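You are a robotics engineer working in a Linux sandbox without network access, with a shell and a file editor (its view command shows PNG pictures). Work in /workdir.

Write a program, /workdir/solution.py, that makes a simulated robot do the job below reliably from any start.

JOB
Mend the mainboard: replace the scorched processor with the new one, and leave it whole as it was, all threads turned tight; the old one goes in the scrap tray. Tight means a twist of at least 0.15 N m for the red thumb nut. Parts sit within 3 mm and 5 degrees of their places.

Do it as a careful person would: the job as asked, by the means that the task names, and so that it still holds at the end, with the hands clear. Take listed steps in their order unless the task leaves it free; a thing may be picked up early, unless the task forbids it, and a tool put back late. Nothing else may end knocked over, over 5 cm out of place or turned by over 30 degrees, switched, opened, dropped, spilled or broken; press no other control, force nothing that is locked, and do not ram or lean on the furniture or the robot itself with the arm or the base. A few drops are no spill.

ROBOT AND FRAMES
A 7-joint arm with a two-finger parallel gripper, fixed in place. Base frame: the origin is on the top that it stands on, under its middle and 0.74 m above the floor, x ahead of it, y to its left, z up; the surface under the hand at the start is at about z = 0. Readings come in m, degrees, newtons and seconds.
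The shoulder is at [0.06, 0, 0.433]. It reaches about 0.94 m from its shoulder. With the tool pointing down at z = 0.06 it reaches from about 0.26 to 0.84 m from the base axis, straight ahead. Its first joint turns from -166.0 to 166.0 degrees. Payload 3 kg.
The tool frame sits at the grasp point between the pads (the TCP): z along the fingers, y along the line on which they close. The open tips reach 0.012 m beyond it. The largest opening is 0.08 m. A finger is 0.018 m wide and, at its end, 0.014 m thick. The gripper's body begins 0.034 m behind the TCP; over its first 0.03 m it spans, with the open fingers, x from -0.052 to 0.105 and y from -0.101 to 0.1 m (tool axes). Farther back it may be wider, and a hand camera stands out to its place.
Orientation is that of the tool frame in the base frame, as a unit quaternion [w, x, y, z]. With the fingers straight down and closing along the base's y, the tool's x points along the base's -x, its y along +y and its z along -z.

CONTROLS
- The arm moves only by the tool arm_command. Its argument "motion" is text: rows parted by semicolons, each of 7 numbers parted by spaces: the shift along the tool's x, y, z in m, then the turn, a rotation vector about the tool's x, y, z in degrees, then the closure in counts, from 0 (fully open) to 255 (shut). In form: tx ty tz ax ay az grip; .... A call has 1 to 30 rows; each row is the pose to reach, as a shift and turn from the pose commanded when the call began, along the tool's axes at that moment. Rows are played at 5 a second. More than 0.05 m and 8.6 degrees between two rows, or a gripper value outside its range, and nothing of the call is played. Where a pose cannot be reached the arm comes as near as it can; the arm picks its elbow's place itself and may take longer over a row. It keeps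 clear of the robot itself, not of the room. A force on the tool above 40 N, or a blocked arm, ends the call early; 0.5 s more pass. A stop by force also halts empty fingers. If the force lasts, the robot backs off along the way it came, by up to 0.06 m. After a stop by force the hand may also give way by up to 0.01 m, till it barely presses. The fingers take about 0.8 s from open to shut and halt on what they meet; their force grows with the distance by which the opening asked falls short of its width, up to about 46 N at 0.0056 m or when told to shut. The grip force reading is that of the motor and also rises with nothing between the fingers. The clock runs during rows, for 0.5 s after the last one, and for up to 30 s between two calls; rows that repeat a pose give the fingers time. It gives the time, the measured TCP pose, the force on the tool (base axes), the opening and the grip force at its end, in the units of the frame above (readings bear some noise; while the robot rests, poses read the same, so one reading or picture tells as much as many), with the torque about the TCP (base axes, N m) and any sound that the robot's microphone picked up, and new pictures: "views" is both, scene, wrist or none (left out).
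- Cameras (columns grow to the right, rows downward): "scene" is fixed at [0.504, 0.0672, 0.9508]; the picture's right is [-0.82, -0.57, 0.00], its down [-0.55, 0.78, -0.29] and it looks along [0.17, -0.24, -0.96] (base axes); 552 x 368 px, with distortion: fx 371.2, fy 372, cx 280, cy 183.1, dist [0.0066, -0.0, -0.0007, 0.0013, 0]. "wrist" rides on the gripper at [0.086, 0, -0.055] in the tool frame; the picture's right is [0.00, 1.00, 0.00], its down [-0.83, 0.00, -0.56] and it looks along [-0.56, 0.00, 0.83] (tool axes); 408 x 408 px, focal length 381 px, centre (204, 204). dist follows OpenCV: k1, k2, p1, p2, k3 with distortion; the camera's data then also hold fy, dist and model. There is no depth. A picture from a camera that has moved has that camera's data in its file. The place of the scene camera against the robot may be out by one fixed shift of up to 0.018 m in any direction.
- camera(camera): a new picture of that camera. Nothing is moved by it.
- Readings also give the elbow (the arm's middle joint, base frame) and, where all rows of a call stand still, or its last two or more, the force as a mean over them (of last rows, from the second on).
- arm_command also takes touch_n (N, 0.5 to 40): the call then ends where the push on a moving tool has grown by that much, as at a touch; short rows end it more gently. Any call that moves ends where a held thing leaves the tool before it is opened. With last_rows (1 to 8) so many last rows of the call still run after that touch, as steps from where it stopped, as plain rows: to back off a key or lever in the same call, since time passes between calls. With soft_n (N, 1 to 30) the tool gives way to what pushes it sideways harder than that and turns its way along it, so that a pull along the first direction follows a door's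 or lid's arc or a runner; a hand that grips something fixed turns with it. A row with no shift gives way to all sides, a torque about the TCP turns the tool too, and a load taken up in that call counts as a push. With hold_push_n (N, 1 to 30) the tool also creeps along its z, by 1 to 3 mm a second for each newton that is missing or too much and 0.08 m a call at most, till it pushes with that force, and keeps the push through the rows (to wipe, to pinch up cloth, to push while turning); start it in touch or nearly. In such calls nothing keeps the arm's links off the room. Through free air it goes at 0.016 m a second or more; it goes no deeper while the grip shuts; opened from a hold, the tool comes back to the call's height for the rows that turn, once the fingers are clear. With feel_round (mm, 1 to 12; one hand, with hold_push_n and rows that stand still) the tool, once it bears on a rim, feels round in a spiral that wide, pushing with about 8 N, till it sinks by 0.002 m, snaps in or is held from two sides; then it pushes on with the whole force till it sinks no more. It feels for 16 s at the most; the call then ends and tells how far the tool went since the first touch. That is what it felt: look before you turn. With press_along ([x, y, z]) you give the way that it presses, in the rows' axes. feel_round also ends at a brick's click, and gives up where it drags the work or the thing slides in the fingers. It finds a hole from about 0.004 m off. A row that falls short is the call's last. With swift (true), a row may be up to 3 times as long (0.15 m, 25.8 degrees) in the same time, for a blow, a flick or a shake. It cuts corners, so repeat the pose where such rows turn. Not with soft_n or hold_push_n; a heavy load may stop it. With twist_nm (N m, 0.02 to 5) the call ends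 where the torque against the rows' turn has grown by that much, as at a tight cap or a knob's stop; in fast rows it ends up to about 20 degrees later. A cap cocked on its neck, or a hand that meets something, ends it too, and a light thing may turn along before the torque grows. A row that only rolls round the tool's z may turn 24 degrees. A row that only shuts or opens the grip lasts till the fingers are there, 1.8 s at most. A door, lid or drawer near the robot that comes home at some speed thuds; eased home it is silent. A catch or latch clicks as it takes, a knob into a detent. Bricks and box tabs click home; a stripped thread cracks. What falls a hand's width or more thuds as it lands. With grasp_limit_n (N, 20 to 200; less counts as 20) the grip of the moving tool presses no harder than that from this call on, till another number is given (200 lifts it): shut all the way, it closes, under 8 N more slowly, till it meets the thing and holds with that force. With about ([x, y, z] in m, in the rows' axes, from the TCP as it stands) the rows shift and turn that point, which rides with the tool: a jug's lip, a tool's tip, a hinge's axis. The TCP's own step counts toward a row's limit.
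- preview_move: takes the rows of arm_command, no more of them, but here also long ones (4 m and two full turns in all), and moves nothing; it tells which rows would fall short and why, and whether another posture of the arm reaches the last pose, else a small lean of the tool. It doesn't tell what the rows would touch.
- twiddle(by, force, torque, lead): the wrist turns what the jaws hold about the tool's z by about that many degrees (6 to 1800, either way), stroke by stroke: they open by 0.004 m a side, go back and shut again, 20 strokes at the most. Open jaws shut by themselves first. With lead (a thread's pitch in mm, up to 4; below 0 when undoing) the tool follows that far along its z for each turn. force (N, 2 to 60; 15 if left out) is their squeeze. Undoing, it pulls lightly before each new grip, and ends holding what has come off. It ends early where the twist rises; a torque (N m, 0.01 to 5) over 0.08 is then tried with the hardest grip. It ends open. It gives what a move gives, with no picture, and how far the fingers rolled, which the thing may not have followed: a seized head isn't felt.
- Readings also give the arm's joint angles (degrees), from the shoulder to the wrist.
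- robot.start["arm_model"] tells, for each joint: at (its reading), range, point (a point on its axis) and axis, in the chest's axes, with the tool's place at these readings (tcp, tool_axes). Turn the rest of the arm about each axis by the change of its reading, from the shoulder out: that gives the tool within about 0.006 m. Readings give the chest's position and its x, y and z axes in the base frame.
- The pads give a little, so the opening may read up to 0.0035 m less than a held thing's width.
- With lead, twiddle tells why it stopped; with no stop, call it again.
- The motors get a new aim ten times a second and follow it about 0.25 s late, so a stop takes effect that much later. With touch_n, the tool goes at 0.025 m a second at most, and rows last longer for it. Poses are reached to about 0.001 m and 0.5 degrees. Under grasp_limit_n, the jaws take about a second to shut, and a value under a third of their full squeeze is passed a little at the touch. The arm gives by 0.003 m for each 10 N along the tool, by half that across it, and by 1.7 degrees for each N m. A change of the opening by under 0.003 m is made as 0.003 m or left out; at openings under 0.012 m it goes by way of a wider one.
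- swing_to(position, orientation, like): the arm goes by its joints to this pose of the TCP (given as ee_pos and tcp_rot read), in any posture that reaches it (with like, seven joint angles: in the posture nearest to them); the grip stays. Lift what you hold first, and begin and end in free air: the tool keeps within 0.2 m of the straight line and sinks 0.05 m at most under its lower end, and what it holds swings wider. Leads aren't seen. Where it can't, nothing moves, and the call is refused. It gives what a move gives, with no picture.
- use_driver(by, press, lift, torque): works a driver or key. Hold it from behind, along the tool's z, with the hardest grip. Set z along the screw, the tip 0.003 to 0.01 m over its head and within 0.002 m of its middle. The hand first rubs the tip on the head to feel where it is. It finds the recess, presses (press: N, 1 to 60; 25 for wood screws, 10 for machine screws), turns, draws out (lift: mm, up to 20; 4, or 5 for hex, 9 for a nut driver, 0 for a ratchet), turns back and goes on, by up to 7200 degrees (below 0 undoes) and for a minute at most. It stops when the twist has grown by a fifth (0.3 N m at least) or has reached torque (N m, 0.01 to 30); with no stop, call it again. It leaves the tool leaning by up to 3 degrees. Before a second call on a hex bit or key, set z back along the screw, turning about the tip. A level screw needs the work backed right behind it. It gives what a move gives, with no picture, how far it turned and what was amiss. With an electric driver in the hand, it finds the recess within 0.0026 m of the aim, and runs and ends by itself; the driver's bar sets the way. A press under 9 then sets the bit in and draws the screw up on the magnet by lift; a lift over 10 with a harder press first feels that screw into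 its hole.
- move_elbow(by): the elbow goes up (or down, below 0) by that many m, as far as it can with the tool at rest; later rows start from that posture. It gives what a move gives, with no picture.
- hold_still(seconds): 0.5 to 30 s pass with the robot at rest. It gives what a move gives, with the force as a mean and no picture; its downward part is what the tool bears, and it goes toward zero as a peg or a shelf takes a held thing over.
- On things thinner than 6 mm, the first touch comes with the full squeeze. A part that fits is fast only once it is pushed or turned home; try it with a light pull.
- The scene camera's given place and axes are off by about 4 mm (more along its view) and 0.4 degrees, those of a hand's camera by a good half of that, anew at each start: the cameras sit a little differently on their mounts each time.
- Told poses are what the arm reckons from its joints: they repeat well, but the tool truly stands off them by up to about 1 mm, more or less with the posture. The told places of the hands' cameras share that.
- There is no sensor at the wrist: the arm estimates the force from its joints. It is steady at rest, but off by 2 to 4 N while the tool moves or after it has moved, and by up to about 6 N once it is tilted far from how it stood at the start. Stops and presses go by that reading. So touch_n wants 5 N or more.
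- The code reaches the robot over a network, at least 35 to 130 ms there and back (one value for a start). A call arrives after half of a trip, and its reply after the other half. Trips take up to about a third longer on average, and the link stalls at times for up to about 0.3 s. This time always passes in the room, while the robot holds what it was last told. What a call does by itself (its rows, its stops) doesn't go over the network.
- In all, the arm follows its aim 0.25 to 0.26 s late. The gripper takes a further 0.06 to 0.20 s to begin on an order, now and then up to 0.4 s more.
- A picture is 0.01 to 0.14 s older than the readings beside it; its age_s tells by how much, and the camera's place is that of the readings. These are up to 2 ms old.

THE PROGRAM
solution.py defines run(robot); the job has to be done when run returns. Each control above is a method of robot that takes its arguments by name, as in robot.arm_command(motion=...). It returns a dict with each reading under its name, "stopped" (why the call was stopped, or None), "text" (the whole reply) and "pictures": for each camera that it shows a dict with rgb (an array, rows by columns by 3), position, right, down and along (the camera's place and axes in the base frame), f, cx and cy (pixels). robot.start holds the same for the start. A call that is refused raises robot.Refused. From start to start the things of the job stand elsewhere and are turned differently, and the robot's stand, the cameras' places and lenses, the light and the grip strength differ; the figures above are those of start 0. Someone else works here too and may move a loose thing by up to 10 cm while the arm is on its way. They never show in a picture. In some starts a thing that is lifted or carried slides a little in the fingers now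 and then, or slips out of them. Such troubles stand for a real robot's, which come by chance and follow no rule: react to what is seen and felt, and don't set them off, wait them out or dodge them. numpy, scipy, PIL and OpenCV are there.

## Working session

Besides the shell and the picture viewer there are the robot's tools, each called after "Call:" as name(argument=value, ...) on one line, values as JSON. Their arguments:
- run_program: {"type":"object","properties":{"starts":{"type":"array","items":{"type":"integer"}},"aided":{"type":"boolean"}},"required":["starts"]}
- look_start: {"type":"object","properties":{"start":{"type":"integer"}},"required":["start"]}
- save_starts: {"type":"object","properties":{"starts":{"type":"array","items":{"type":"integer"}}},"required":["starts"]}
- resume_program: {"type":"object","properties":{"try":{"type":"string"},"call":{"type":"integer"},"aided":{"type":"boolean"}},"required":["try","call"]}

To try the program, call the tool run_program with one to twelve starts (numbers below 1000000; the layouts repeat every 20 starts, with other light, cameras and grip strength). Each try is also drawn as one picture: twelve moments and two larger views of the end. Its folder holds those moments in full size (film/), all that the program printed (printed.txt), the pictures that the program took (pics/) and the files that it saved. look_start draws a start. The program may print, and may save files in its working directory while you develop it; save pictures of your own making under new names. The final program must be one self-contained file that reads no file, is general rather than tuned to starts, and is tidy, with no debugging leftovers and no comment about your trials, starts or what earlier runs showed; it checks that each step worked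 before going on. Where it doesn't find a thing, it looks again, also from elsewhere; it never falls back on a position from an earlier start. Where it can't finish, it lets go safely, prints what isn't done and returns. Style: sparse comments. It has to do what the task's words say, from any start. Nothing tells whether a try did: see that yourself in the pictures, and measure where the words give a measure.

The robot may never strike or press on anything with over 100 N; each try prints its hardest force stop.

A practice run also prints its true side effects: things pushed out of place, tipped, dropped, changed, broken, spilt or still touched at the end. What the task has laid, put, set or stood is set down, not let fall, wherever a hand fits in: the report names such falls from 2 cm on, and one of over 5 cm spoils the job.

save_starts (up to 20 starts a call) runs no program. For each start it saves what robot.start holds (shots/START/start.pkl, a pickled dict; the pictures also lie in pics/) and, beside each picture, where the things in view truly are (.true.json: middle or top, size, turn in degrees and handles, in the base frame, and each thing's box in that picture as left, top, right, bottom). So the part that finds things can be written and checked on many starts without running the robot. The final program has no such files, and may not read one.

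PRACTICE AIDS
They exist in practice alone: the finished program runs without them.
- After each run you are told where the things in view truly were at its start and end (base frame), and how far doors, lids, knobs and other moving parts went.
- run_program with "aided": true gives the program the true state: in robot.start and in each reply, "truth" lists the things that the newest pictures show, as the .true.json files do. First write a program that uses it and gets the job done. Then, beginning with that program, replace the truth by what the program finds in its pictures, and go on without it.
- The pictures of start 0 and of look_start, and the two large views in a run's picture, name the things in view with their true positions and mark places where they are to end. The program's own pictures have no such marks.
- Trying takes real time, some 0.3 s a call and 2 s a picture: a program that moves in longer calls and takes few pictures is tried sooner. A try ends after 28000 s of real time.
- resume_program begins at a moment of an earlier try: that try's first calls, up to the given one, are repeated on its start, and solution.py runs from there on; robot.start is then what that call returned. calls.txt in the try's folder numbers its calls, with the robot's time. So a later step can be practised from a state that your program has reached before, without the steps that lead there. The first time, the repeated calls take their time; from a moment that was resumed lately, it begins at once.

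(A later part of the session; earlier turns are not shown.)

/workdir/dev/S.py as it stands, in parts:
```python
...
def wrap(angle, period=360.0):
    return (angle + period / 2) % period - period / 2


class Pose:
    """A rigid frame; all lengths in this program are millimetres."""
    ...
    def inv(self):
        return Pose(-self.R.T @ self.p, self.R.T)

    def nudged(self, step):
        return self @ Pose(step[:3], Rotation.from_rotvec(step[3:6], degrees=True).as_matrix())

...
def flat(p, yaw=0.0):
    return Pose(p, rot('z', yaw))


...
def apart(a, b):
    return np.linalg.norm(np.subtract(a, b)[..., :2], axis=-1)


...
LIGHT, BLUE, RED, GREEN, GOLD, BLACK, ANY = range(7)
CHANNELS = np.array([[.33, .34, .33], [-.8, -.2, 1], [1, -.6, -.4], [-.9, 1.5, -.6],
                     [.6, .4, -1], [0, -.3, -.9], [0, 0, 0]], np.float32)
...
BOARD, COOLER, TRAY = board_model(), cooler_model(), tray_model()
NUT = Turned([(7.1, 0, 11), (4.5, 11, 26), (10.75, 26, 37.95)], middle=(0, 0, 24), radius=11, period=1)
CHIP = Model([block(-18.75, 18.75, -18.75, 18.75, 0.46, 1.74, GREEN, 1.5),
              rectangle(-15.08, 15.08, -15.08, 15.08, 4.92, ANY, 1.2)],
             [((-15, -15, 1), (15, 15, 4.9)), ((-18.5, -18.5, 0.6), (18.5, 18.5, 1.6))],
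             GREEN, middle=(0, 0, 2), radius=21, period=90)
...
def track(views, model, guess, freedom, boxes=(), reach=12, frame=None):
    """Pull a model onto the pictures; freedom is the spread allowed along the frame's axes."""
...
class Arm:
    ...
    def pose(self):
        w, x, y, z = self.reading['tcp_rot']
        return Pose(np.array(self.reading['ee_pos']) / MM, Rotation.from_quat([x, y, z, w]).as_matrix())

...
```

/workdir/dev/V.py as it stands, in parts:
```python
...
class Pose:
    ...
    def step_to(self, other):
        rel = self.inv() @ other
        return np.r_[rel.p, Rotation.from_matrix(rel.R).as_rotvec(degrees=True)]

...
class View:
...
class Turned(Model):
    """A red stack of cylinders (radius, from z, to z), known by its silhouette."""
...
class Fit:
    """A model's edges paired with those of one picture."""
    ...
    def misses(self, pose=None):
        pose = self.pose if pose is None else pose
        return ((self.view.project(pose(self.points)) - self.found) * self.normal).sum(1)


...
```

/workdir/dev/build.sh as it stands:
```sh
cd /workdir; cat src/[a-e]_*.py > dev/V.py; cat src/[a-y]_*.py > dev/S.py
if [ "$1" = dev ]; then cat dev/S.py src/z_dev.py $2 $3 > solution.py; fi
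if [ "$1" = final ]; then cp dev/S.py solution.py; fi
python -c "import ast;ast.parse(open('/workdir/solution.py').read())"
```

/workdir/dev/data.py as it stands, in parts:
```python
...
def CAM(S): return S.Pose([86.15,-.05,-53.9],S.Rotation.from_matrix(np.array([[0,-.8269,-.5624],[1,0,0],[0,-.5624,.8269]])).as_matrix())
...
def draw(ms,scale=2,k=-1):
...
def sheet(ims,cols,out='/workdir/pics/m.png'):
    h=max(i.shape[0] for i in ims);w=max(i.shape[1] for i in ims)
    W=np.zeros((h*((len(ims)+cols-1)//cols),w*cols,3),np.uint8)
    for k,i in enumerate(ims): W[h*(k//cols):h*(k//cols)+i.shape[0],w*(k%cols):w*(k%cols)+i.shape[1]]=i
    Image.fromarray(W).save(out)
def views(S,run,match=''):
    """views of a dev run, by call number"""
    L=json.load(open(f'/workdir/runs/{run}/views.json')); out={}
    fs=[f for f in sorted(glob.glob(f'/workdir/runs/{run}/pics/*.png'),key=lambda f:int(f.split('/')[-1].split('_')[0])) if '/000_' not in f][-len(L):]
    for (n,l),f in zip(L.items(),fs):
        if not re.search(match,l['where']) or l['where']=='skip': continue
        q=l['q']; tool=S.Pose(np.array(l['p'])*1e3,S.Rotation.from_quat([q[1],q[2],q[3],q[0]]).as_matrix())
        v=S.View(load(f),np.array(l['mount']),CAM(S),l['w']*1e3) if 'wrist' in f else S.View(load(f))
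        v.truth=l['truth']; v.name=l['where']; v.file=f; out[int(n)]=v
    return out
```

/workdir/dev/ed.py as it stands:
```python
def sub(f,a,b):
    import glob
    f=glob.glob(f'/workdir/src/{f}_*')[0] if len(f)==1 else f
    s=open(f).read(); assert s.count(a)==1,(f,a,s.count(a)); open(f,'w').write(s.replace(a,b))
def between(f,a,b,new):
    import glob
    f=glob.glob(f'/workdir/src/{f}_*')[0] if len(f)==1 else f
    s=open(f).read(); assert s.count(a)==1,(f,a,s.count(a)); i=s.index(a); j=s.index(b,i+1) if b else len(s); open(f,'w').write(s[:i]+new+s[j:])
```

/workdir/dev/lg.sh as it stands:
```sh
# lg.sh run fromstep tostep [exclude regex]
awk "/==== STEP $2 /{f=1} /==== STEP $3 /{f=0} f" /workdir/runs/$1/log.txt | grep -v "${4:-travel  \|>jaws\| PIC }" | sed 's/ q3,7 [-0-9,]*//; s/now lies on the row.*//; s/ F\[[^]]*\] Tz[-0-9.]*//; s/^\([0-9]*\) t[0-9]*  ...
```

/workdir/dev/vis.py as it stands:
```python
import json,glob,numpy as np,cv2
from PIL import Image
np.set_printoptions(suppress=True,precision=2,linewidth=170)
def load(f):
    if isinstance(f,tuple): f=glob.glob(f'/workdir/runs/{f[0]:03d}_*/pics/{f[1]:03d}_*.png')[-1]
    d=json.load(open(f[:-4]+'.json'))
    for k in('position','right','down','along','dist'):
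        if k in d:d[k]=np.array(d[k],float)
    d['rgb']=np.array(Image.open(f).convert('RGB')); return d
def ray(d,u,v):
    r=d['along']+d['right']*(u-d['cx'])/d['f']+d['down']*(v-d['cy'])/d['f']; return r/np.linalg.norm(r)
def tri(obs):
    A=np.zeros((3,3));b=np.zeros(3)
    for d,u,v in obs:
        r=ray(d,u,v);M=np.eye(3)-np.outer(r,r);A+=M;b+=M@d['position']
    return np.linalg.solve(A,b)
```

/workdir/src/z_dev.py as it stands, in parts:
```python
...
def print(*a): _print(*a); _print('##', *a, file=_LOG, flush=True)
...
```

```bash
cd /workdir && sh dev/build.sh && cd dev && cat > t10.py <<'E'
import S
from S import *
from data import *
np.set_printoptions(suppress=True,precision=2)
items=[]
for run in ('014_start20','014_start21','014_start22','014_start25','014_start26','014_start31'):
    V=views(S,run,'set_down|insert')
    k=0
    for n,v in V.items():
        if v.tool is None: continue
        for t in v.truth:
            if t['name']=='red thumb nut' and 'centre' in t:
                c=np.array(t['centre'])*1e3; z=(c[2]-19+t['foot_top_z'][0]*1e3+t['foot_top_z'][1]*1e3-38)/3
                if apart(c,v.tool.p)<6 and v.tool.p[2]-z<50 and t['tilt']<2:
                    items.append((run[-2:],n,v,flat([c[0],c[1],z],v.tool.yaw),t))
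if __name__=='__main__':
    ims=[]
    for run,n,v,g,t in items:
        m=track([v],NUT,g,(1.5,1.5,.01,0,0,0),reach=8)
        print(run,n,v.name,(v.tool.inv()@g).p,(v.tool.inv()@m.pose).p,round(m.score,2),wrap(t['yaw']-v.tool.yaw,30))
        ims.append(draw([m],2)[300:,200:620])
    sheet(ims[:12],4)
E
python t10.py
```

```text
20 42 remove_nut>park>set_down>view [ 0.74 -0.72 32.98] [ 0.6  -0.15 32.98] 0.78 -0.45876231135774503
20 76 remove_nut>park>set_down>view [ 1.91  0.65 32.55] [ 0.27 -0.28 32.56] 0.78 10.016004748524907
20 178 fit_nut>insert>over_board>view [-1.34  0.04 32.08] [ 0.96 -0.07 32.1 ] 0.72 3.6961719784507707
20 212 fit_nut>insert>over_board>view [-0.5   0.65 31.74] [ 0.61 -0.11 31.74] 0.76 9.281447269148817
21 42 remove_nut>park>set_down>view [ 0.2   0.48 32.95] [-0.24 -0.19 32.95] 0.65 -0.9093000514510692
21 77 remove_nut>park>set_down>view [ 1.33 -0.17 32.99] [ 0.49 -0.16 32.99] 0.76 10.152082882544704
22 43 remove_nut>park>set_down>view [ 2.06  0.56 33.43] [ 0.71 -0.16 33.42] 0.72 -0.2443668567609052
22 78 remove_nut>park>set_down>view [ 2.   -0.4  33.75] [ 0.45 -0.21 33.75] 0.73 7.1865488444718295
22 189 fit_nut>insert>over_board>view [ 1.1   0.39 32.56] [ 1.78 -0.1  32.56] 0.73 4.200322194672147
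22 224 fit_nut>insert>over_board>view [ 0.59  0.58 33.3 ] [ 0.2  -0.21 33.3 ] 0.77 10.979888995299106
25 43 remove_nut>park>set_down>view [ 0.59 -0.97 32.44] [-1.27  1.57 32.45] 0.77 1.1959451139714048
25 77 remove_nut>park>set_down>view [ 0.77 -0.29 32.93] [-0.91  1.59 32.92] 0.73 -0.7766862616004317
26 43 remove_nut>park>set_down>view [ 0.16 -0.78 33.87] [ 0.39 -0.38 33.87] 0.69 0.7124018486347694
26 78 remove_nut>park>set_down>view [ 0.53 -0.79 34.1 ] [ 0.37 -0.6  34.09] 0.78 -6.119543772412534
26 190 fit_nut>insert>over_board>view [ 0.23 -0.48 33.44] [ 0.26 -0.31 33.44] 0.72 5.285034396576272
31 43 remove_nut>park>set_down>view [-0.77 -0.26 32.59] [ 0.16 -0.29 32.59] 0.7 -10.4197947065109
31 78 remove_nut>park>set_down>view [ 0.05 -0.61 33.4 ] [ 0.34 -0.57 33.4 ] 0.77 -9.910509953298117
```

View /workdir/pics/m.png

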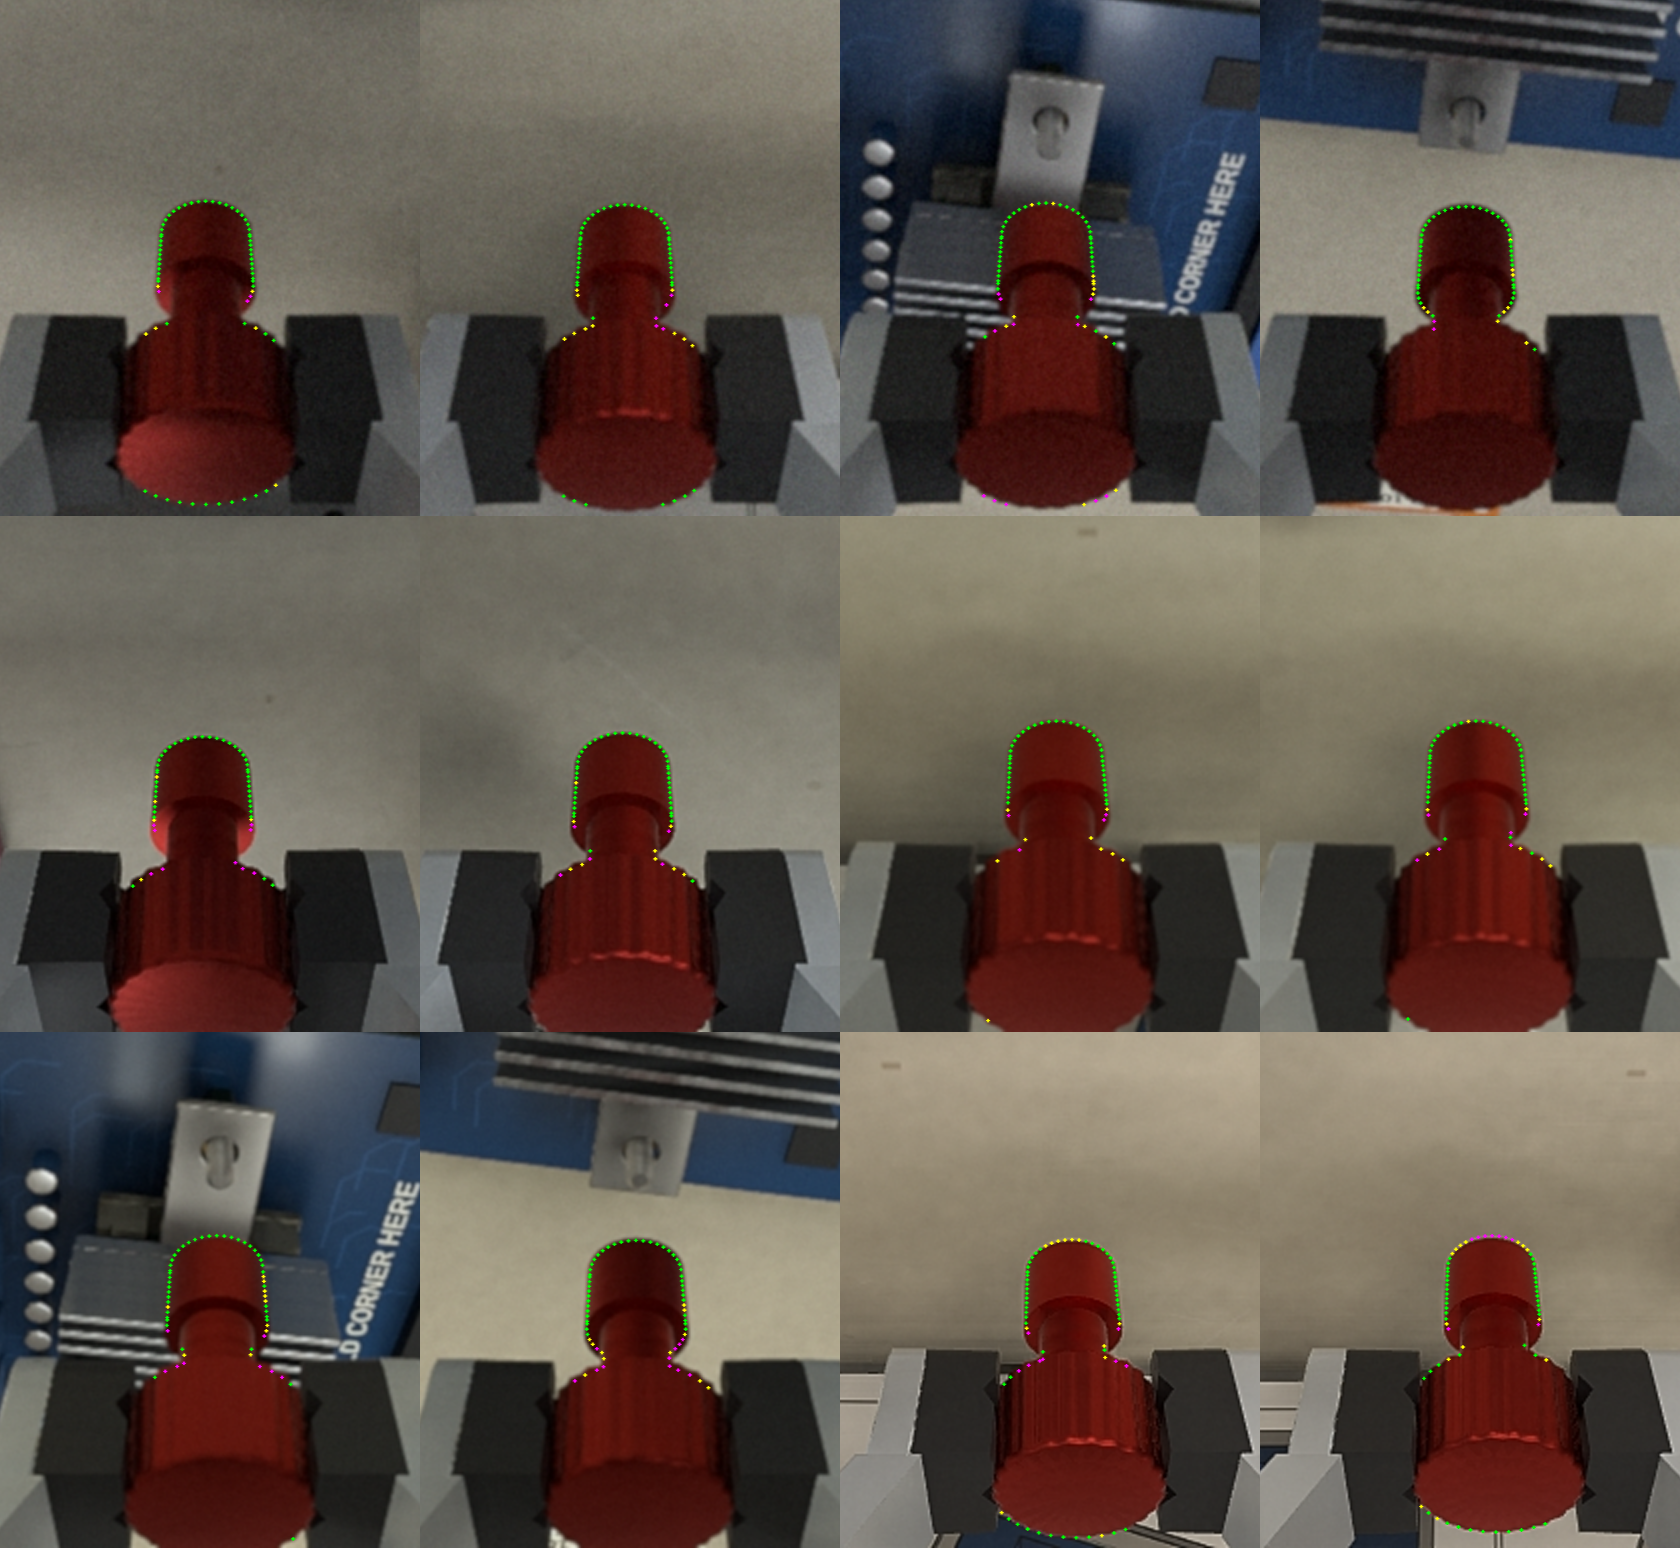

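```bash
cd /workdir/dev && python - <<'E'
from ed import *
sub('/workdir/dev/data.py',"v=S.View(load(f),np.array(l['mount']),CAM(S),l['w']*1e3) if","v=S.View(load(f),np.array(l['mount']),tool.inv()@S.View(load(f)).told,l['w']*1e3) if")
E
cat > t11.py <<'E'
from t10 import *
from scipy.optimize import minimize
def mk(d): return Turned([(d[0],0,d[1]),(d[2],d[1],d[3]),(d[4],d[3],d[5])],middle=(0,0,24),radius=11,period=1)
def cost(d,show=False):
    M=mk(d); c=[]; R=[]
    for run,n,v,g,t in items:
        m=track([v],M,g,(1.5,1.5,.4,0,0,0),reach=6)
        f=Fit(v,M,m.pose,3,()); e=np.minimum(f.misses()**2,4).sum()+4*(f.expected-len(f.points)); c.append(e/f.expected)
        R.append(np.r_[m.score,g.step_to(m.pose)[2],(v.tool.inv()@m.pose).p[:2]])
    if show: print(np.array(R).mean(0),np.array(R).std(0))
    return np.mean(c)
d=np.array([7.1,12,4.5,26,10.75,38]); c=cost(d,1); print(c)
for it in range(2):
  for i,s in enumerate([.1,.4,.25,.4,.15,.3]):
    for sg in (1,-1):
        while True:
            e=d.copy(); e[i]+=sg*s/(1+it); k=cost(e)
            if k<c: c,d=k,e
            else: break
  print(d,c); cost(d,1)
E
time python t11.py
```

```text
[ 0.75  0.13 -0.04  0.01] [0.17 0.33 0.87 0.75]
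0.8150099518160343
[ 7.2 12.4  5.  25.6 10.9 37.4] 0.3927645837084499
[ 0.85  0.11 -0.23 -0.03] [0.19 0.26 0.81 0.74]
[ 7.2 12.4  5.  25.4 10.9 37.4] 0.3854207051673284
[ 0.85  0.17 -0.22 -0.03] [0.19 0.28 0.81 0.74]
real	0m14.810s
user	0m14.708s
sys	0m0.244s
```

```bash
cd /workdir/dev && python - <<'E'
from ed import *
sub('/workdir/dev/data.py',"tool.inv()@S.View(load(f)).told,l['w']*1e3) if","cam,l['w']*1e3) if")
sub('/workdir/dev/data.py',"""    for (n,l),f in zip(L.items(),fs):
        if not re""","""    st=[]
    for (n,l),f in list(zip(L.items(),fs))[:25]:
        if 'wrist' in f and l['where']!='skip':
            q=l['q']; tool=S.Pose(np.array(l['p'])*1e3,S.Rotation.from_quat([q[1],q[2],q[3],q[0]]).as_matrix())
            st.append(CAM(S).step_to(tool.inv()@S.View(load(f)).told))
    cam=CAM(S).nudged(np.median(st,0)); views.spread=np.std(st,0); views.med=np.median(st,0)
    for (n,l),f in zip(L.items(),fs):
        if not re""")
E
python - <<'E'
import S
from data import *
np.set_printoptions(suppress=True,precision=2)
for r in ('20','21','22','25','26','31'):
    views(S,'014_start'+r,'xxx'); print(views.med,views.spread)
E
time python t11.py
```

```text
[-0.22  0.12  0.03  0.09 -0.05 -0.06] [0.41 0.38 0.24 0.08 0.1  0.07]
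[-0.37  0.55  0.21  0.04 -0.02  0.07] [0.45 0.33 0.25 0.08 0.06 0.05]
[-0.34  0.76  0.2   0.01  0.01 -0.03] [0.35 0.33 0.3  0.06 0.04 0.03]
[-0.03  0.85  0.36  0.    0.01 -0.03] [0.44 0.26 0.21 0.05 0.05 0.05]
[ 0.41  0.67  0.12 -0.09  0.01 -0.07] [0.31 0.25 0.24 0.09 0.08 0.1 ]
[ 0.17  0.19 -0.02 -0.    0.05 -0.05] [0.36 0.23 0.16 0.04 0.03 0.04]
[ 0.75  0.16  0.01 -0.21] [0.17 0.34 0.76 0.51]
0.8092050575157209
[ 7.4 12.   5.  25.2 10.6 37.7] 0.29098566541916626
[ 0.9  -0.27 -0.9  -0.12] [0.04 0.28 0.89 0.66]
[ 7.25 12.    5.   25.   10.67 37.7 ] 0.19379794221242344
[ 0.91  0.06 -0.48 -0.12] [0.02 0.33 0.92 0.67]
real	0m18.201s
user	0m18.052s
sys	0m0.289s
```

```bash
cd /workdir/dev && head -c 600 ../runs/014_start20/pics/000_wrist.json; head -3 ../runs/014_start20/calls.txt; cat > t12.py <<'E'
from t10 import *
def mk(d): return Turned([(d[0],0,d[1]),(d[2],d[1],d[3]),(d[4],d[3],d[5])],middle=(0,0,24),radius=11,period=1)
for d in ([7.25,12,5,25,10.67,37.7],[7.1,12,5,25,10.7,38],[7.0,12,5,25,10.6,37.7],[7.15,12,5,25.2,10.7,37.7]):
  M=mk(d); print(d)
  for fr in ((3,1.5,3,0,0,0),(3,1.5,3,.3,3,0)):
    R=[]
    for run,n,v,g,t in items:
        g=track([v],M,g,(1.5,1.5,.01,0,0,0),reach=8).pose
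        m=track([v],M,g,fr,reach=6,frame=v.tool)
        m=track([v],M,m.pose,fr,reach=3,frame=v.tool)
        R.append(np.r_[m.score,g.step_to(m.pose)[:5]])
    print(np.array(R).mean(0),np.array(R).std(0))
E
python t12.py
```

```text
{"position": [0.3461, -0.2202, 0.3629], "right": [-0.0017, 1.0, -0.0024], "down": [0.828, 0.0029, 0.5608], "along": [0.5608, -0.0011, -0.828], "f": 381.2, "cx": 204.0, "cy": 204.0, "age_s": 0.107}1 1.0 s arm_command
2 1.1 s camera
3 8.3 s arm_command
[7.25, 12, 5, 25, 10.67, 37.7]
[ 0.91 -0.22 -0.01  0.22  0.    0.  ] [0.01 0.58 0.02 0.63 0.   0.  ]
[ 0.92 -0.22  0.    0.17  0.07  0.27] [0.01 0.68 0.02 0.82 0.17 0.55]
[7.1, 12, 5, 25, 10.7, 38]
[ 0.88 -0.94 -0.02  1.04  0.    0.  ] [0.04 1.13 0.04 1.25 0.   0.  ]
[ 0.89 -0.9  -0.01  0.95  0.06  0.31] [0.03 1.21 0.02 1.45 0.19 0.84]
[7.0, 12, 5, 25, 10.6, 37.7]
[ 0.87 -1.73  0.    1.84  0.   -0.  ] [0.03 1.15 0.1  1.28 0.   0.  ]
[ 0.89 -1.74  0.    1.87  0.06 -0.17] [0.03 1.2  0.11 1.45 0.16 0.81]
[7.15, 12, 5, 25.2, 10.7, 37.7]
[ 0.9  -0.75 -0.    0.8   0.   -0.  ] [0.02 0.82 0.03 0.89 0.   0.  ]
[ 0.91 -0.79  0.    0.87  0.05 -0.22] [0.01 0.87 0.03 1.04 0.21 0.67]
```

```bash
cd /workdir && for r in 20 22 25 26 31; do echo == $r; grep 'q3,7' runs/014_start$r/log.txt | sed 's/ F\[.*q3,7/ q/; s/{.*}//' | grep -B1 -A1 'gaze\|scout' | sed 's/^\([0-9]*\) t[0-9]* [a-z_>]*>\([a-z_]*>[a-z_]*\) /\1 \2 /; s/tl[0-9.]* //; s/  */ /g' | grep -v '^--' | cut -c1-80 | head -24; done
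```

```text
== 20
1 t1 survey>scout [ 432.6 -219.8 371. ] y0.1 q -1,-30 
3 gaze>travel [ 428.4 -178.3 369.5] y-22.8 q 4,-4 
5 t14 survey>travel [ 626. -254.4 138.2] y-97.5 q -2,72 
11 t26 survey>travel [ 626.1 -254.4 119.2] y137.4 q 39,-132 
13 gaze>travel [ 440.6 -178. 369.3] y-22.1 q 45,-20 
14 gaze>travel [ 440.4 -178. 369.6] y-21.8 q 45,-20 
16 engage>jaws [ 440.4 -178.1 369.5] y-21.8 q 45,-20 
47 release>rise [ 640.4 -127.8 67.6] y105.0 q 19,-96 
48 gaze>travel [ 439.5 -177.7 370.1] y-21.9 q 14,-8 
50 over_board>travel [ 678.6 -253.5 121.6] y9.8 q 13,-22 
81 release>rise [ 697.8 -361.8 67.2] y-90.0 q -17,50 
82 gaze>travel [ 439.5 -176.8 369.7] y-22.0 q -16,2 
84 pick>jaws [ 439.5 -176.9 369.8] y-22.0 q -16,2 
98 release>rise [ 758.7 -165.8 55.1] y-30.3 q -13,8 
99 gaze>travel [ 439.9 -176.4 370.2] y-22.1 q -23,5 
101 gaze>travel [507.5 -44. 149.5] y-70.2 q -11,56 
103 close_look>travel [524. -87.8 115. ] y88.2 q 17,-77 
128 close_look>travel [525.5 -94.2 109.8] y112.0 q 22,-95 
130 gaze>travel [ 439.8 -177.4 369.3] y-21.6 q 27,-12 
132 gaze>travel [701.3 -36.9 164.5] y-66.8 q 24,78 
134 close_look>travel [724.1 -85.5 79.7] y90.4 q 42,-69 
== 22
1 t1 survey>scout [ 362.9 -414.4 370. ] y-0.1 q -2,-54 
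3 gaze>travel [ 446.6 -185. 370.1] y-22.4 q 14,-7 
5 t14 survey>travel [ 630.7 -252.6 139.6] y-97.4 q 6,78 
11 t26 survey>travel [ 631.1 -253.3 119.8] y137.3 q 45,-129 
13 gaze>travel [ 441.7 -178.3 370.2] y-22.1 q 54,-24 
14 gaze>travel [ 441.9 -178.2 370. ] y-21.9 q 54,-24 
16 engage>jaws [ 441.9 -178.2 370. ] y-21.9 q 54,-24 
49 release>rise [ 612.4 -378.1 68.2] y-90.2 q -15,41 
50 gaze>travel [ 440.4 -177.7 369.2] y-21.8 q -15,1 
52 over_board>travel [ 679.1 -254.1 121.1] y9.4 q -7,-37 
83 release>rise [ 699. -358.1 68.2] y-90.2 q -16,50 
84 gaze>travel [ 441. -177.3 370. ] y-22.0 q -16,2 
86 pick>jaws [ 441.1 -177.4 370. ] y-22.0 q -16,2 
100 release>rise [ 763.3 -199.9 55. ] y59.7 q 3,-73 
101 gaze>travel [ 441.8 -176.4 370.9] y-22.0 q -10,0 
103 gaze>travel [527.1 -42.9 150.2] y-69.5 q -1,64 
105 close_look>travel [543.2 -92.5 112.3] y5.4 q 10,-2 
127 close_look>travel [544.2 -94. 110.3] y5.4 q 11,-1 
129 gaze>travel [ 441.5 -178.6 369.8] y-22.1 q 13,-7 
131 gaze>travel [703.8 -37.1 164.4] y-66.6 q 14,73 
133 close_look>travel [724.8 -86.4 79.6] y89.8 q 37,-70 
== 25
1 t1 survey>scout [488. 102.9 370. ] y-0.0 q 1,13 
3 gaze>travel [ 449.2 -181.4 369.9] y-21.9 q -18,2 
5 t15 survey>travel [ 632.8 -251.2 137.5] y-97.1 q -17,60 
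11 t27 survey>travel [ 633. -251.3 118.2] y137.8 q 26,-140 
13 gaze>travel [ 443. -176.2 370.1] y-22.0 q 23,-10 
14 gaze>travel [ 443.3 -176.5 370. ] y-21.8 q 23,-10 
16 engage>jaws [ 443.2 -176.5 370. ] y-21.8 q 23,-10 
48 release>rise [ 651.5 -371.5 67.3] y-89.7 q -15,45 
49 gaze>travel [ 442.5 -175.4 370.1] y-21.6 q -14,1 
51 over_board>travel [ 681.4 -250.4 121.5] y10.0 q -7,-37 
82 release>rise [ 588.7 -370.4 67.9] y-90.2 q -17,38 
83 gaze>travel [ 442.8 -174.2 370.7] y-21.4 q -18,2 
85 pick>jaws [ 442.8 -174.2 370.7] y-21.4 q -18,2 
99 release>rise [ 761. -171.2 55. ] y60.9 q 3,-73 
100 gaze>travel [ 442.2 -172.5 369.9] y-21.7 q -11,1 
102 gaze>travel [560.8 -27.5 149.4] y-67.8 q -2,63 
104 close_look>travel [579. -77.7 112.7] y92.3 q 24,-75 
105 close_look>travel [579.1 -77.4 113. ] y91.9 q 24,-75 
107 gaze>travel [ 574.5 -391.7 300. ] y68.6 q 28,-96 
109 gaze>travel [554.7 -25.9 149.7] y-67.6 q 7,71 
110 gaze>travel [554.7 -26. 149.8] y-67.4 q 8,71 
112 close_look>travel [581.1 -79.3 109.5] y91.9 q 32,-68 
113 close_look>travel [581.1 -79.4 109.7] y91.6 q 32,-68 
115 gaze>travel [ 412.5 -161.2 300.3] y-21.4 q 39,-17 
== 26
1 t1 survey>scout [ 313.2 -277.4 370.1] y-0.0 q -0,-48 
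3 gaze>travel [ 346.1 -161.3 369.5] y-25.1 q 14,-13 
5 t14 survey>travel [ 533.2 -256.3 141.3] y-100.0 q 12,82 
11 t26 survey>travel [ 533.2 -255.6 121. ] y135.1 q 48,-123 
13 gaze>travel [ 356.6 -169.9 358.6] y-17.9 q 128,20 
14 gaze>travel [ 347.4 -165.6 370.1] y-25.3 q 129,29 
16 engage>jaws [ 347.4 -165.6 370.1] y-25.3 q 129,29 
49 release>rise [ 533.7 -377.8 68.6] y-90.2 q -13,34 
50 gaze>travel [ 346.5 -166.3 370. ] y-25.2 q -15,3 
52 over_board>travel [ 579.3 -252.7 121.4] y6.5 q -10,-42 
84 release>rise [ 667. -215.2 68.7] y30.0 q 5,-43 
85 gaze>travel [ 346.5 -163.8 369.5] y-25.7 q 0,-4 
87 pick>jaws [ 346.6 -163.8 369.5] y-25.7 q 0,-4 
101 release>rise [ 664.7 -341.5 55.3] y-75.1 q -14,35 
102 gaze>travel [ 347.2 -166.6 370.6] y-25.5 q -16,4 
104 gaze>travel [500.5 -26.2 151.1] y-68.2 q -2,63 
106 close_look>travel [519.5 -76. 110. ] y74.8 q 20,-58 
129 close_look>travel [519.6 -74.6 68.5] y76.4 q 15,-53 
131 gaze>travel [318.5 -46.5 370.2] y-7.9 q 14,-13 
133 gaze>travel [606.4 -36.5 164.9] y-68.0 q 22,80 
135 gaze>travel [494.4 -25.7 165.5] y-68.4 q 22,80 
137 close_look>travel [520.7 -76. 68.7] y76.7 q 31,-40 
140 close_look>travel [518. -75.6 109.3] y76.5 q 36,-44 
142 gaze>travel [ 346.2 -164.7 369.8] y-25.3 q 45,-34 
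== 31
1 t1 survey>scout [559.2 -9.5 370.3] y-0.0 q 5,-1 
3 gaze>travel [ 441.8 -246. 370.1] y-29.0 q -11,-2 
5 t16 survey>travel [ 627.8 -352.5 140. ] y-104.3 q -14,63 
11 t28 survey>travel [ 627.7 -352.4 120.3] y131.0 q 29,-142 
13 gaze>travel [ 460.7 -258.6 357.9] y-21.7 q 21,-14 
14 gaze>travel [ 453. -254.3 370.3] y-29.4 q 21,-7 
16 engage>jaws [ 453. -254.3 370.2] y-29.4 q 21,-7 
49 release>rise [ 623.6 -478.7 67.5] y-90.2 q -16,41 
50 gaze>travel [ 451.2 -253. 369.8] y-29.4 q -14,-1 
52 over_board>travel [ 679.3 -352.5 121.4] y2.6 q -6,-36 
83 release>rise [ 743. -264.7 67.7] y29.8 q 4,-49 
84 gaze>travel [ 451.7 -253.2 369.5] y-29.0 q -8,-2 
86 pick>jaws [ 451.7 -253.2 369.4] y-29.0 q -8,-2 
100 release>rise [ 635.5 -203. 55.6] y105.1 q 16,-106 
101 gaze>travel [ 451.9 -252.6 369.4] y-29.1 q 4,-4 
103 gaze>travel [ 511.7 -125.1 149.6] y-78.7 q 5,68 
105 close_look>travel [ 522.4 -176.9 109.7] y77.2 q 29,-65 
128 close_look>travel [ 521.8 -176.5 68.8] y77.1 q 25,-60 
130 gaze>travel [ 330.6 -111.6 370.3] y-18.6 q 38,-30 
132 gaze>travel [ 709.8 -133.7 164.4] y-74.5 q 129,33 
134 gaze>travel [ 472.8 -324.3 300.3] y71.3 q 110,-127 
135 gaze>travel [ 473.1 -324.2 300.2] y71.2 q 110,-127 
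137 gaze>travel [ 710.5 -132.1 164.8] y-74.3 q 120,29 
138 gaze>travel [ 710.4 -132.3 164.8] y-74.2 q 121,29 
```

```bash
cd /workdir && for r in 20 21 26 31; do sh dev/lg.sh 014_start$r 4 5 | grep -A9 'set_down>feel' | grep -v 'feel\|rise' | head -8; done; cd dev; cat > t13.py <<'E'
import S
from S import *
from data import *
np.set_printoptions(suppress=True,precision=2)
ims=[]
for run,n in (('20',0),('21',136),('22',0),('26',130),('31',129)):
    V=views(S,'014_start'+run,'scrap_old>locate>close')
    for n,v in V.items():
        T={t['name']:t for t in v.truth}
        t=T.get('scorched processor')
        if t and t['foot_top_z'][0]<.01 and v.tool.p[2]<80:
            g=flat(np.r_[np.array(t['centre'][:2])*1e3,t['foot_top_z'][0]*1e3],t['yaw'])
            m=track([v],CHIP,g,(3,3,0,0,0,3),reach=6); print(run,n,g.p,m.pose.p,m.score,T['scrap tray']['centre'],T['scrap tray']['size']); ims.append(draw([m],2)[100:600,150:650]); break
sheet(ims,3)
E
python t13.py
```

```text
 T scorched processor [526. -93. 7.] 22.0 0 [0.004, 0.009]
 T scrap tray [528. -93. 11.] -158.0 0 [0.0, 0.022]
 fit locate CHIP 0.75/192 [525.29 -93.68 3.78] y-158.12 tl0.0 d [ 1.2 -0.69 -0. 0. -0. 0.02] *
 fit locate TRAY 0.94/80 [527.56 -93.79 -0.22] y21.75 tl0.0 d [ 1.55 -0.34 0. -0. 0. -0.22] *
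## Done: put the scorched processor in the scrap tray
 T scorched processor [ 495. -101. 7.] 87.0 0 [0.004, 0.009]
 T scrap tray [ 496. -100. 11.] -93.0 0 [0.0, 0.022]
 fit locate CHIP 0.62/192 [ 495.63 -100.96 4.09] y-93.13 tl0.0 d [ 1.8 0.13 -0. 0. -0. -0.09] *
 fit search CHIP 0.87/192 [674.87 -84.39 14.98] y-0.04 tl0.0 d [-0.29 0.75 -0.02 -0. -0. -0.04]
 fit search CHIP 0.58/192 [487.92 -98.77 14.77] y87.27 tl0.0 d [ 0.1 0.09 -0.23 0. 0. -0.58]
 fit cross_bearing CHIP 0.97/192 [675.61 -85.08 13.46] y0.11 tl0.3 d [-1.52 -0.48 0.46 -0.23 -0.25 0.15] *
 fit cross_bearing CHIP 0.94/192 [675.35 -84.43 14.46] y0.12 tl0.2 d [-0.25 0.64 1.01 0.33 0.11 0.01]
 fit cross_bearing CHIP 0.81/192 [ 496.72 -103.45 -0.89] y87.00 tl1.4 d [-2.61 -2.3 1.11 -0.84 -1.09 -0.27] *
 T scorched processor [519. -76. 7.] -14.0 0 [0.004, 0.009]
 T scrap tray [519. -76. 11.] -14.0 0 [0.0, 0.022]
 fit locate CHIP 0.58/192 [519.95 -74.85 3.72] y166.21 tl0.0 d [-0.81 -0.03 0. -0. -0. -0.37] *
 fit search CHIP 0.86/192 [626.57 -85.17 14.96] y-0.03 tl0.0 d [ 0.14 0.24 -0.04 -0. 0. -3.85]
 fit search CHIP 0.78/192 [513.45 -74.9 14.84] y76.07 tl0.0 d [-0.74 -0.33 -0.16 0. 0. -0.32]
 fit cross_bearing CHIP 0.92/192 [625.94 -85.46 14.12] y0.05 tl0.7 d [-2.55 -0.03 1.12 -0.39 -0.57 0.09] *
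 fit cross_bearing CHIP 0.90/192 [625.69 -84.9 15.15] y-0.23 tl0.7 d [-0.24 0.55 1.04 0.06 1.18 -0.28]
 fit cross_bearing CHIP 0.82/192 [520.38 -76.21 3.32] y76.26 tl0.6 d [-0.57 -0.18 -0.68 -0.47 -0.42 0.18] *
 T scorched processor [ 522. -177. 7.] -13.0 0 [0.004, 0.009]
 T scrap tray [ 522. -177. 11.] 167.0 0 [0.0, 0.022]
 fit locate CHIP 0.59/192 [ 521.64 -176.02 3.9 ] y166.30 tl0.0 d [ 0.95 -0.62 0. -0. 0. -0.48] *
 fit search CHIP 0.97/171 [ 724.04 -185.32 14.97] y89.51 tl0.0 d [ 0.84 0.35 -0.03 0. -0. 5.47]
 fit cross_bearing CHIP 0.97/192 [ 724.19 -185.48 13.67] y89.94 tl0.4 d [-2.13 0.34 0.67 -0.39 0.01 0.43] *
 fit cross_bearing CHIP 0.98/192 [ 724.06 -185.08 14.41] y89.83 tl0.6 d [ 0.39 0.13 0.75 0.56 -0.14 -0.11]
 fit search CHIP 0.90/192 [ 724.72 -184.55 14.67] y0.11 tl0.0 d [ 0.42 1.07 -0.33 -0. 0. 0.11]
 fit cross_bearing CHIP 0.97/192 [ 724.44 -186.08 13.77] y-0.18 tl0.5 d [-1.65 -2.6 0.77 -0.54 0.08 -0.29] *
20 127 [526. -93.   4.] [525.35 -93.83   4.  ] 0.7411167512690355 [0.528, -0.093, 0.011] [0.09, 0.075, 0.022]
21 136 [ 495. -101.    4.] [ 495.57 -100.95    4.  ] 0.6243654822335025 [0.496, -0.1, 0.011] [0.09, 0.075, 0.022]
22 126 [545. -92.   4.] [544.72 -93.2    4.  ] 0.7106598984771574 [0.545, -0.093, 0.011] [0.09, 0.075, 0.022]
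26 130 [519. -76.   4.] [519.92 -75.01   4.  ] 0.6142131979695431 [0.519, -0.076, 0.011] [0.09, 0.075, 0.022]
31 129 [ 522. -177.    4.] [ 521.63 -176.07    4.  ] 0.6040609137055838 [0.522, -0.177, 0.011] [0.09, 0.075, 0.022]
```

View /workdir/pics/m.png

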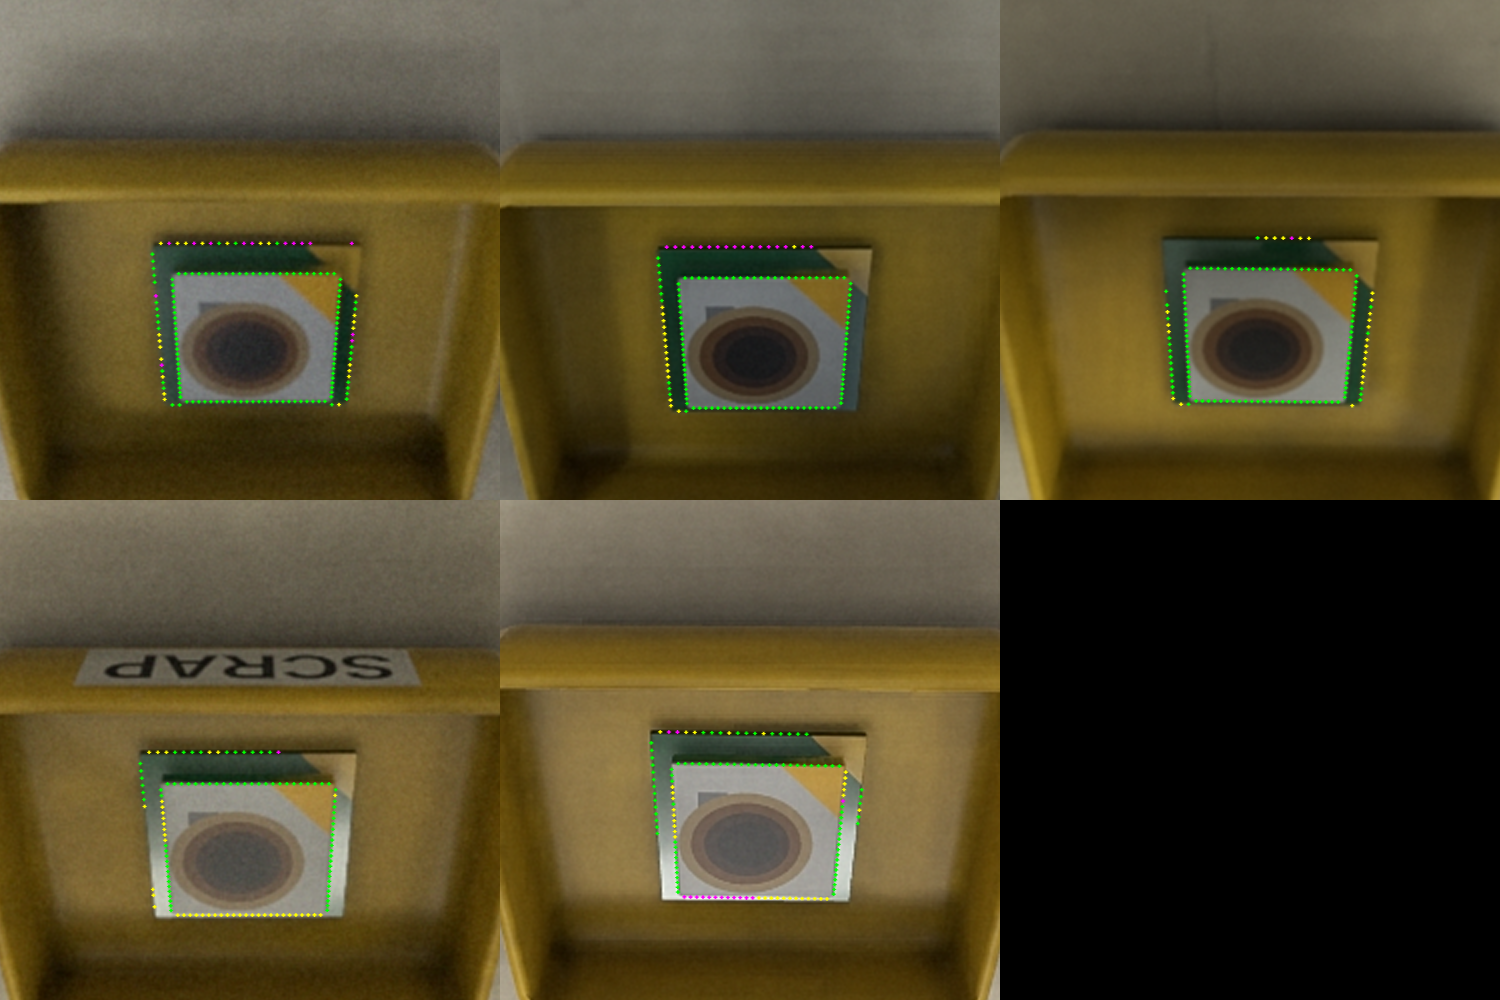

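```bash
cd /workdir/dev; cat > t14.py <<'E'
import S
from S import *
from data import *
np.set_printoptions(suppress=True,precision=2,linewidth=200)
items=[]
for run in ('20','21','22','26','31'):
    V=views(S,'014_start'+run,'scrap_old|^fit>')
    for n,v in V.items():
        for t in v.truth:
            if 'processor' in t['name'] and 'centre' in t and 'goal' not in t['name']:
                g=flat(np.r_[np.array(t['centre'][:2])*1e3,t['foot_top_z'][0]*1e3],t['yaw'])
                if apart(g.p,v.tool.p)<30 and v.tool.p[2]<100:
                    kind='held' if v.tool.p[2]-g.p[2]<20 else 'tray' if g.p[2]<8 else 'stand' if g.p[2]<18 else 'socket'
                    if kind=='socket': g.p[2]=21.7
                    items.append((kind,v,g))
for ch in ([-.9,1.5,-.6],[-1.2,1.4,-.2],[-1.1,1.45,-.35],[-1.3,1.3,0]):
    CHANNELS[GREEN]=ch; print(ch)
    for kind in ('held','tray','stand','socket'):
        print('  ',kind,np.array([track([v],CHIP,g,(3,3,0,0,0,3),reach=6).score for k,v,g in items if k==kind]))
ims=[]
V=views(S,'014_start25','scrap_old')
for n,v in list(V.items())[:4]:
    t=[t for t in v.truth if t['name']=='scrap tray'][0]; print(t)
    g=flat(np.r_[np.array(t['centre'][:2])*1e3,0],t['yaw'])
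    m=track([v],TRAY,g,(3,3,0,0,0,3),reach=6); print(m.score,g.step_to(m.pose)); ims.append(draw([m],2)[100:700,100:700])
sheet(ims,2)
E
python t14.py
```

```text
[-0.9, 1.5, -0.6]
   held [0.86 0.91 0.84 0.9  0.74 0.86 0.76 0.9  0.88 0.73 0.82 0.77 0.87 0.87 0.8  0.91]
   tray [0.74 0.62 0.71 0.61 0.49 0.6  0.59]
   stand [0.86 0.85 0.87 0.87]
   socket [0.88 0.93 0.51 0.92 0.92 0.97 0.55 0.95 0.93 0.36 0.97 0.97 0.39]
[-1.2, 1.4, -0.2]
   held [0.86 0.92 0.82 0.86 0.76 0.84 0.77 0.88 0.8  0.7  0.78 0.77 0.85 0.88 0.77 0.89]
   tray [0.87 0.92 0.91 0.91 0.8  0.85 0.84]
   stand [0.9  0.88 0.89 0.94]
   socket [0.81 0.86 0.5  0.82 0.9  0.91 0.53 0.86 0.88 0.35 0.92 0.91 0.39]
[-1.1, 1.45, -0.35]
   held [0.85 0.92 0.83 0.86 0.75 0.83 0.78 0.9  0.86 0.73 0.78 0.77 0.88 0.88 0.78 0.9 ]
   tray [0.8  0.81 0.91 0.84 0.79 0.8  0.77]
   stand [0.9  0.88 0.89 0.93]
   socket [0.83 0.87 0.51 0.84 0.91 0.91 0.54 0.87 0.89 0.35 0.92 0.91 0.39]
[-1.3, 1.3, 0]
   held [0.86 0.92 0.77 0.87 0.75 0.84 0.78 0.85 0.74 0.72 0.78 0.77 0.85 0.88 0.77 0.88]
   tray [0.91 0.92 0.91 0.91 0.8  0.86 0.85]
   stand [0.9  0.89 0.88 0.94]
   socket [0.8  0.84 0.5  0.82 0.86 0.89 0.54 0.83 0.84 0.35 0.88 0.91 0.4 ]
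{'name': 'scrap tray', 'top': [0.578, -0.079, 0.004], 'size': [0.084, 0.069], 'yaw': -179.0}Traceback (most recent call last):
  File "/workdir/dev/t14.py", line 24, in <module>
    g=flat(np.r_[np.array(t['centre'][:2])*1e3,0],t['yaw'])
                          ~^^^^^^^^^^
KeyError: 'centre'
```

View /workdir/pics/m.png

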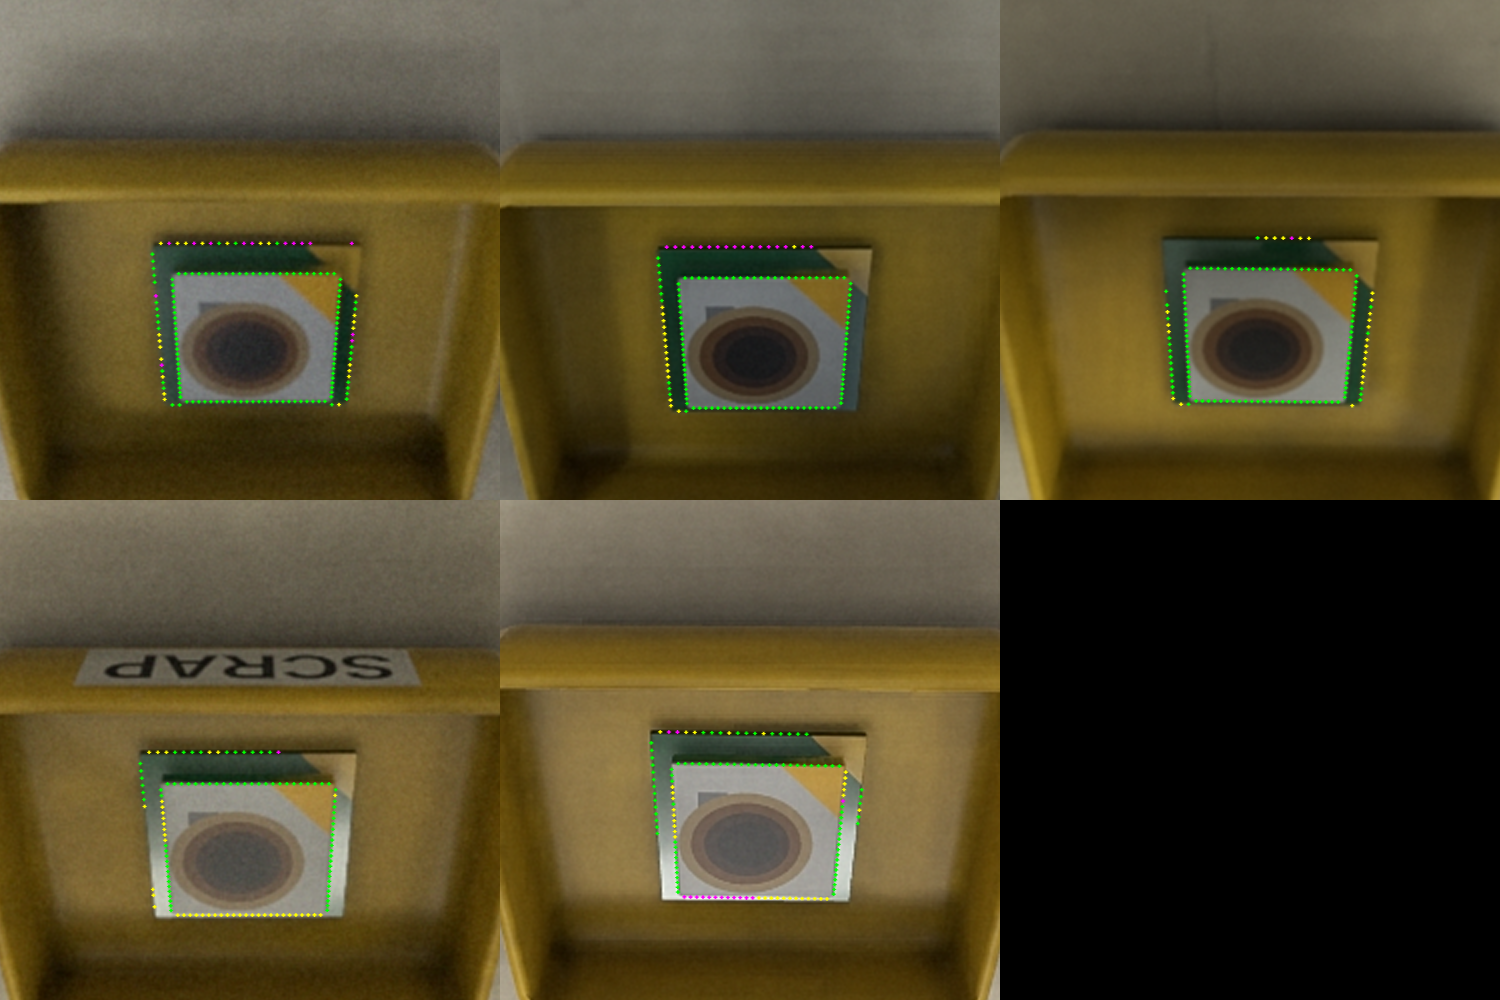

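```bash
cd /workdir/dev; cat > t15.py <<'E'
import S
from S import *
from data import *
np.set_printoptions(suppress=True,precision=2,linewidth=200)
ims=[]
for run in ('25','20'):
  V=views(S,'014_start'+run,'scrap_old')
  for n,v in list(V.items())[:3]:
    t=[t for t in v.truth if t['name']=='scrap tray' and 'centre' in t][0]
    g=flat(np.r_[np.array(t['centre'][:2])*1e3,0],t['yaw'])
    m=track([v],TRAY,g,(3,3,0,0,0,3),reach=6); print(m.score,g.step_to(m.pose)); ims.append(draw([m],2)[150:650,150:650])
sheet(ims,3)
E
python t15.py; sh lg.sh 014_start25 4 5 | head -8
```

```text
0.9411764705882353 [-2.32 -1.03 -0.    0.   -0.    0.43]
0.8941176470588236 [-2.73  1.48 -0.   -0.    0.    0.45]
0.9411764705882353 [ 0.89 -1.75 -0.    0.    0.    0.48]
0.8705882352941177 [ 1.53  0.1  -0.   -0.   -0.   -0.1 ]
0.7294117647058823 [ 0.67  0.3   0.   -0.    0.   -0.15]
0.9411764705882353 [ 1.01  0.53 -0.    0.   -0.   -0.17]
==== STEP 4 at call 99
 T finned cooler [ 761. -173. 14.] -120.0 0 [0.0, 0.027]
 T scorched processor [ 629. -248. 24.] -179.0 0 [0.022, 0.027]
 fit search TRAY 0.94/80 [580.41 -77.91 -0.08] y1.47 tl0.0 d [ 0.1 -0.91 -0.08 -0. 0. -0.92]
 fit cross_bearing TRAY 0.93/80 [580.63 -79.98 0.51] y1.86 tl1.4 d [ 0.74 -2.17 -0.49 1.41 -0.19 0.39] *
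 fit cross_bearing TRAY 0.73/80 [579.27 -77.88 3.38] y2.28 tl3.4 d [-1.28 2.21 2.82 2.03 -0.14 0.41]
 fit locate TRAY 0.53/80 [578.65 -77.61 3.88] y1.53 tl4.1 d [-0.61 0.32 0.48 0.64 0.39 -0.75]
 fit search TRAY 0.67/62 [575.42 -75.52 0.04] y1.39 tl0.0 d [-0.41 0.3 0.04 -0. -0. -1. ]
```

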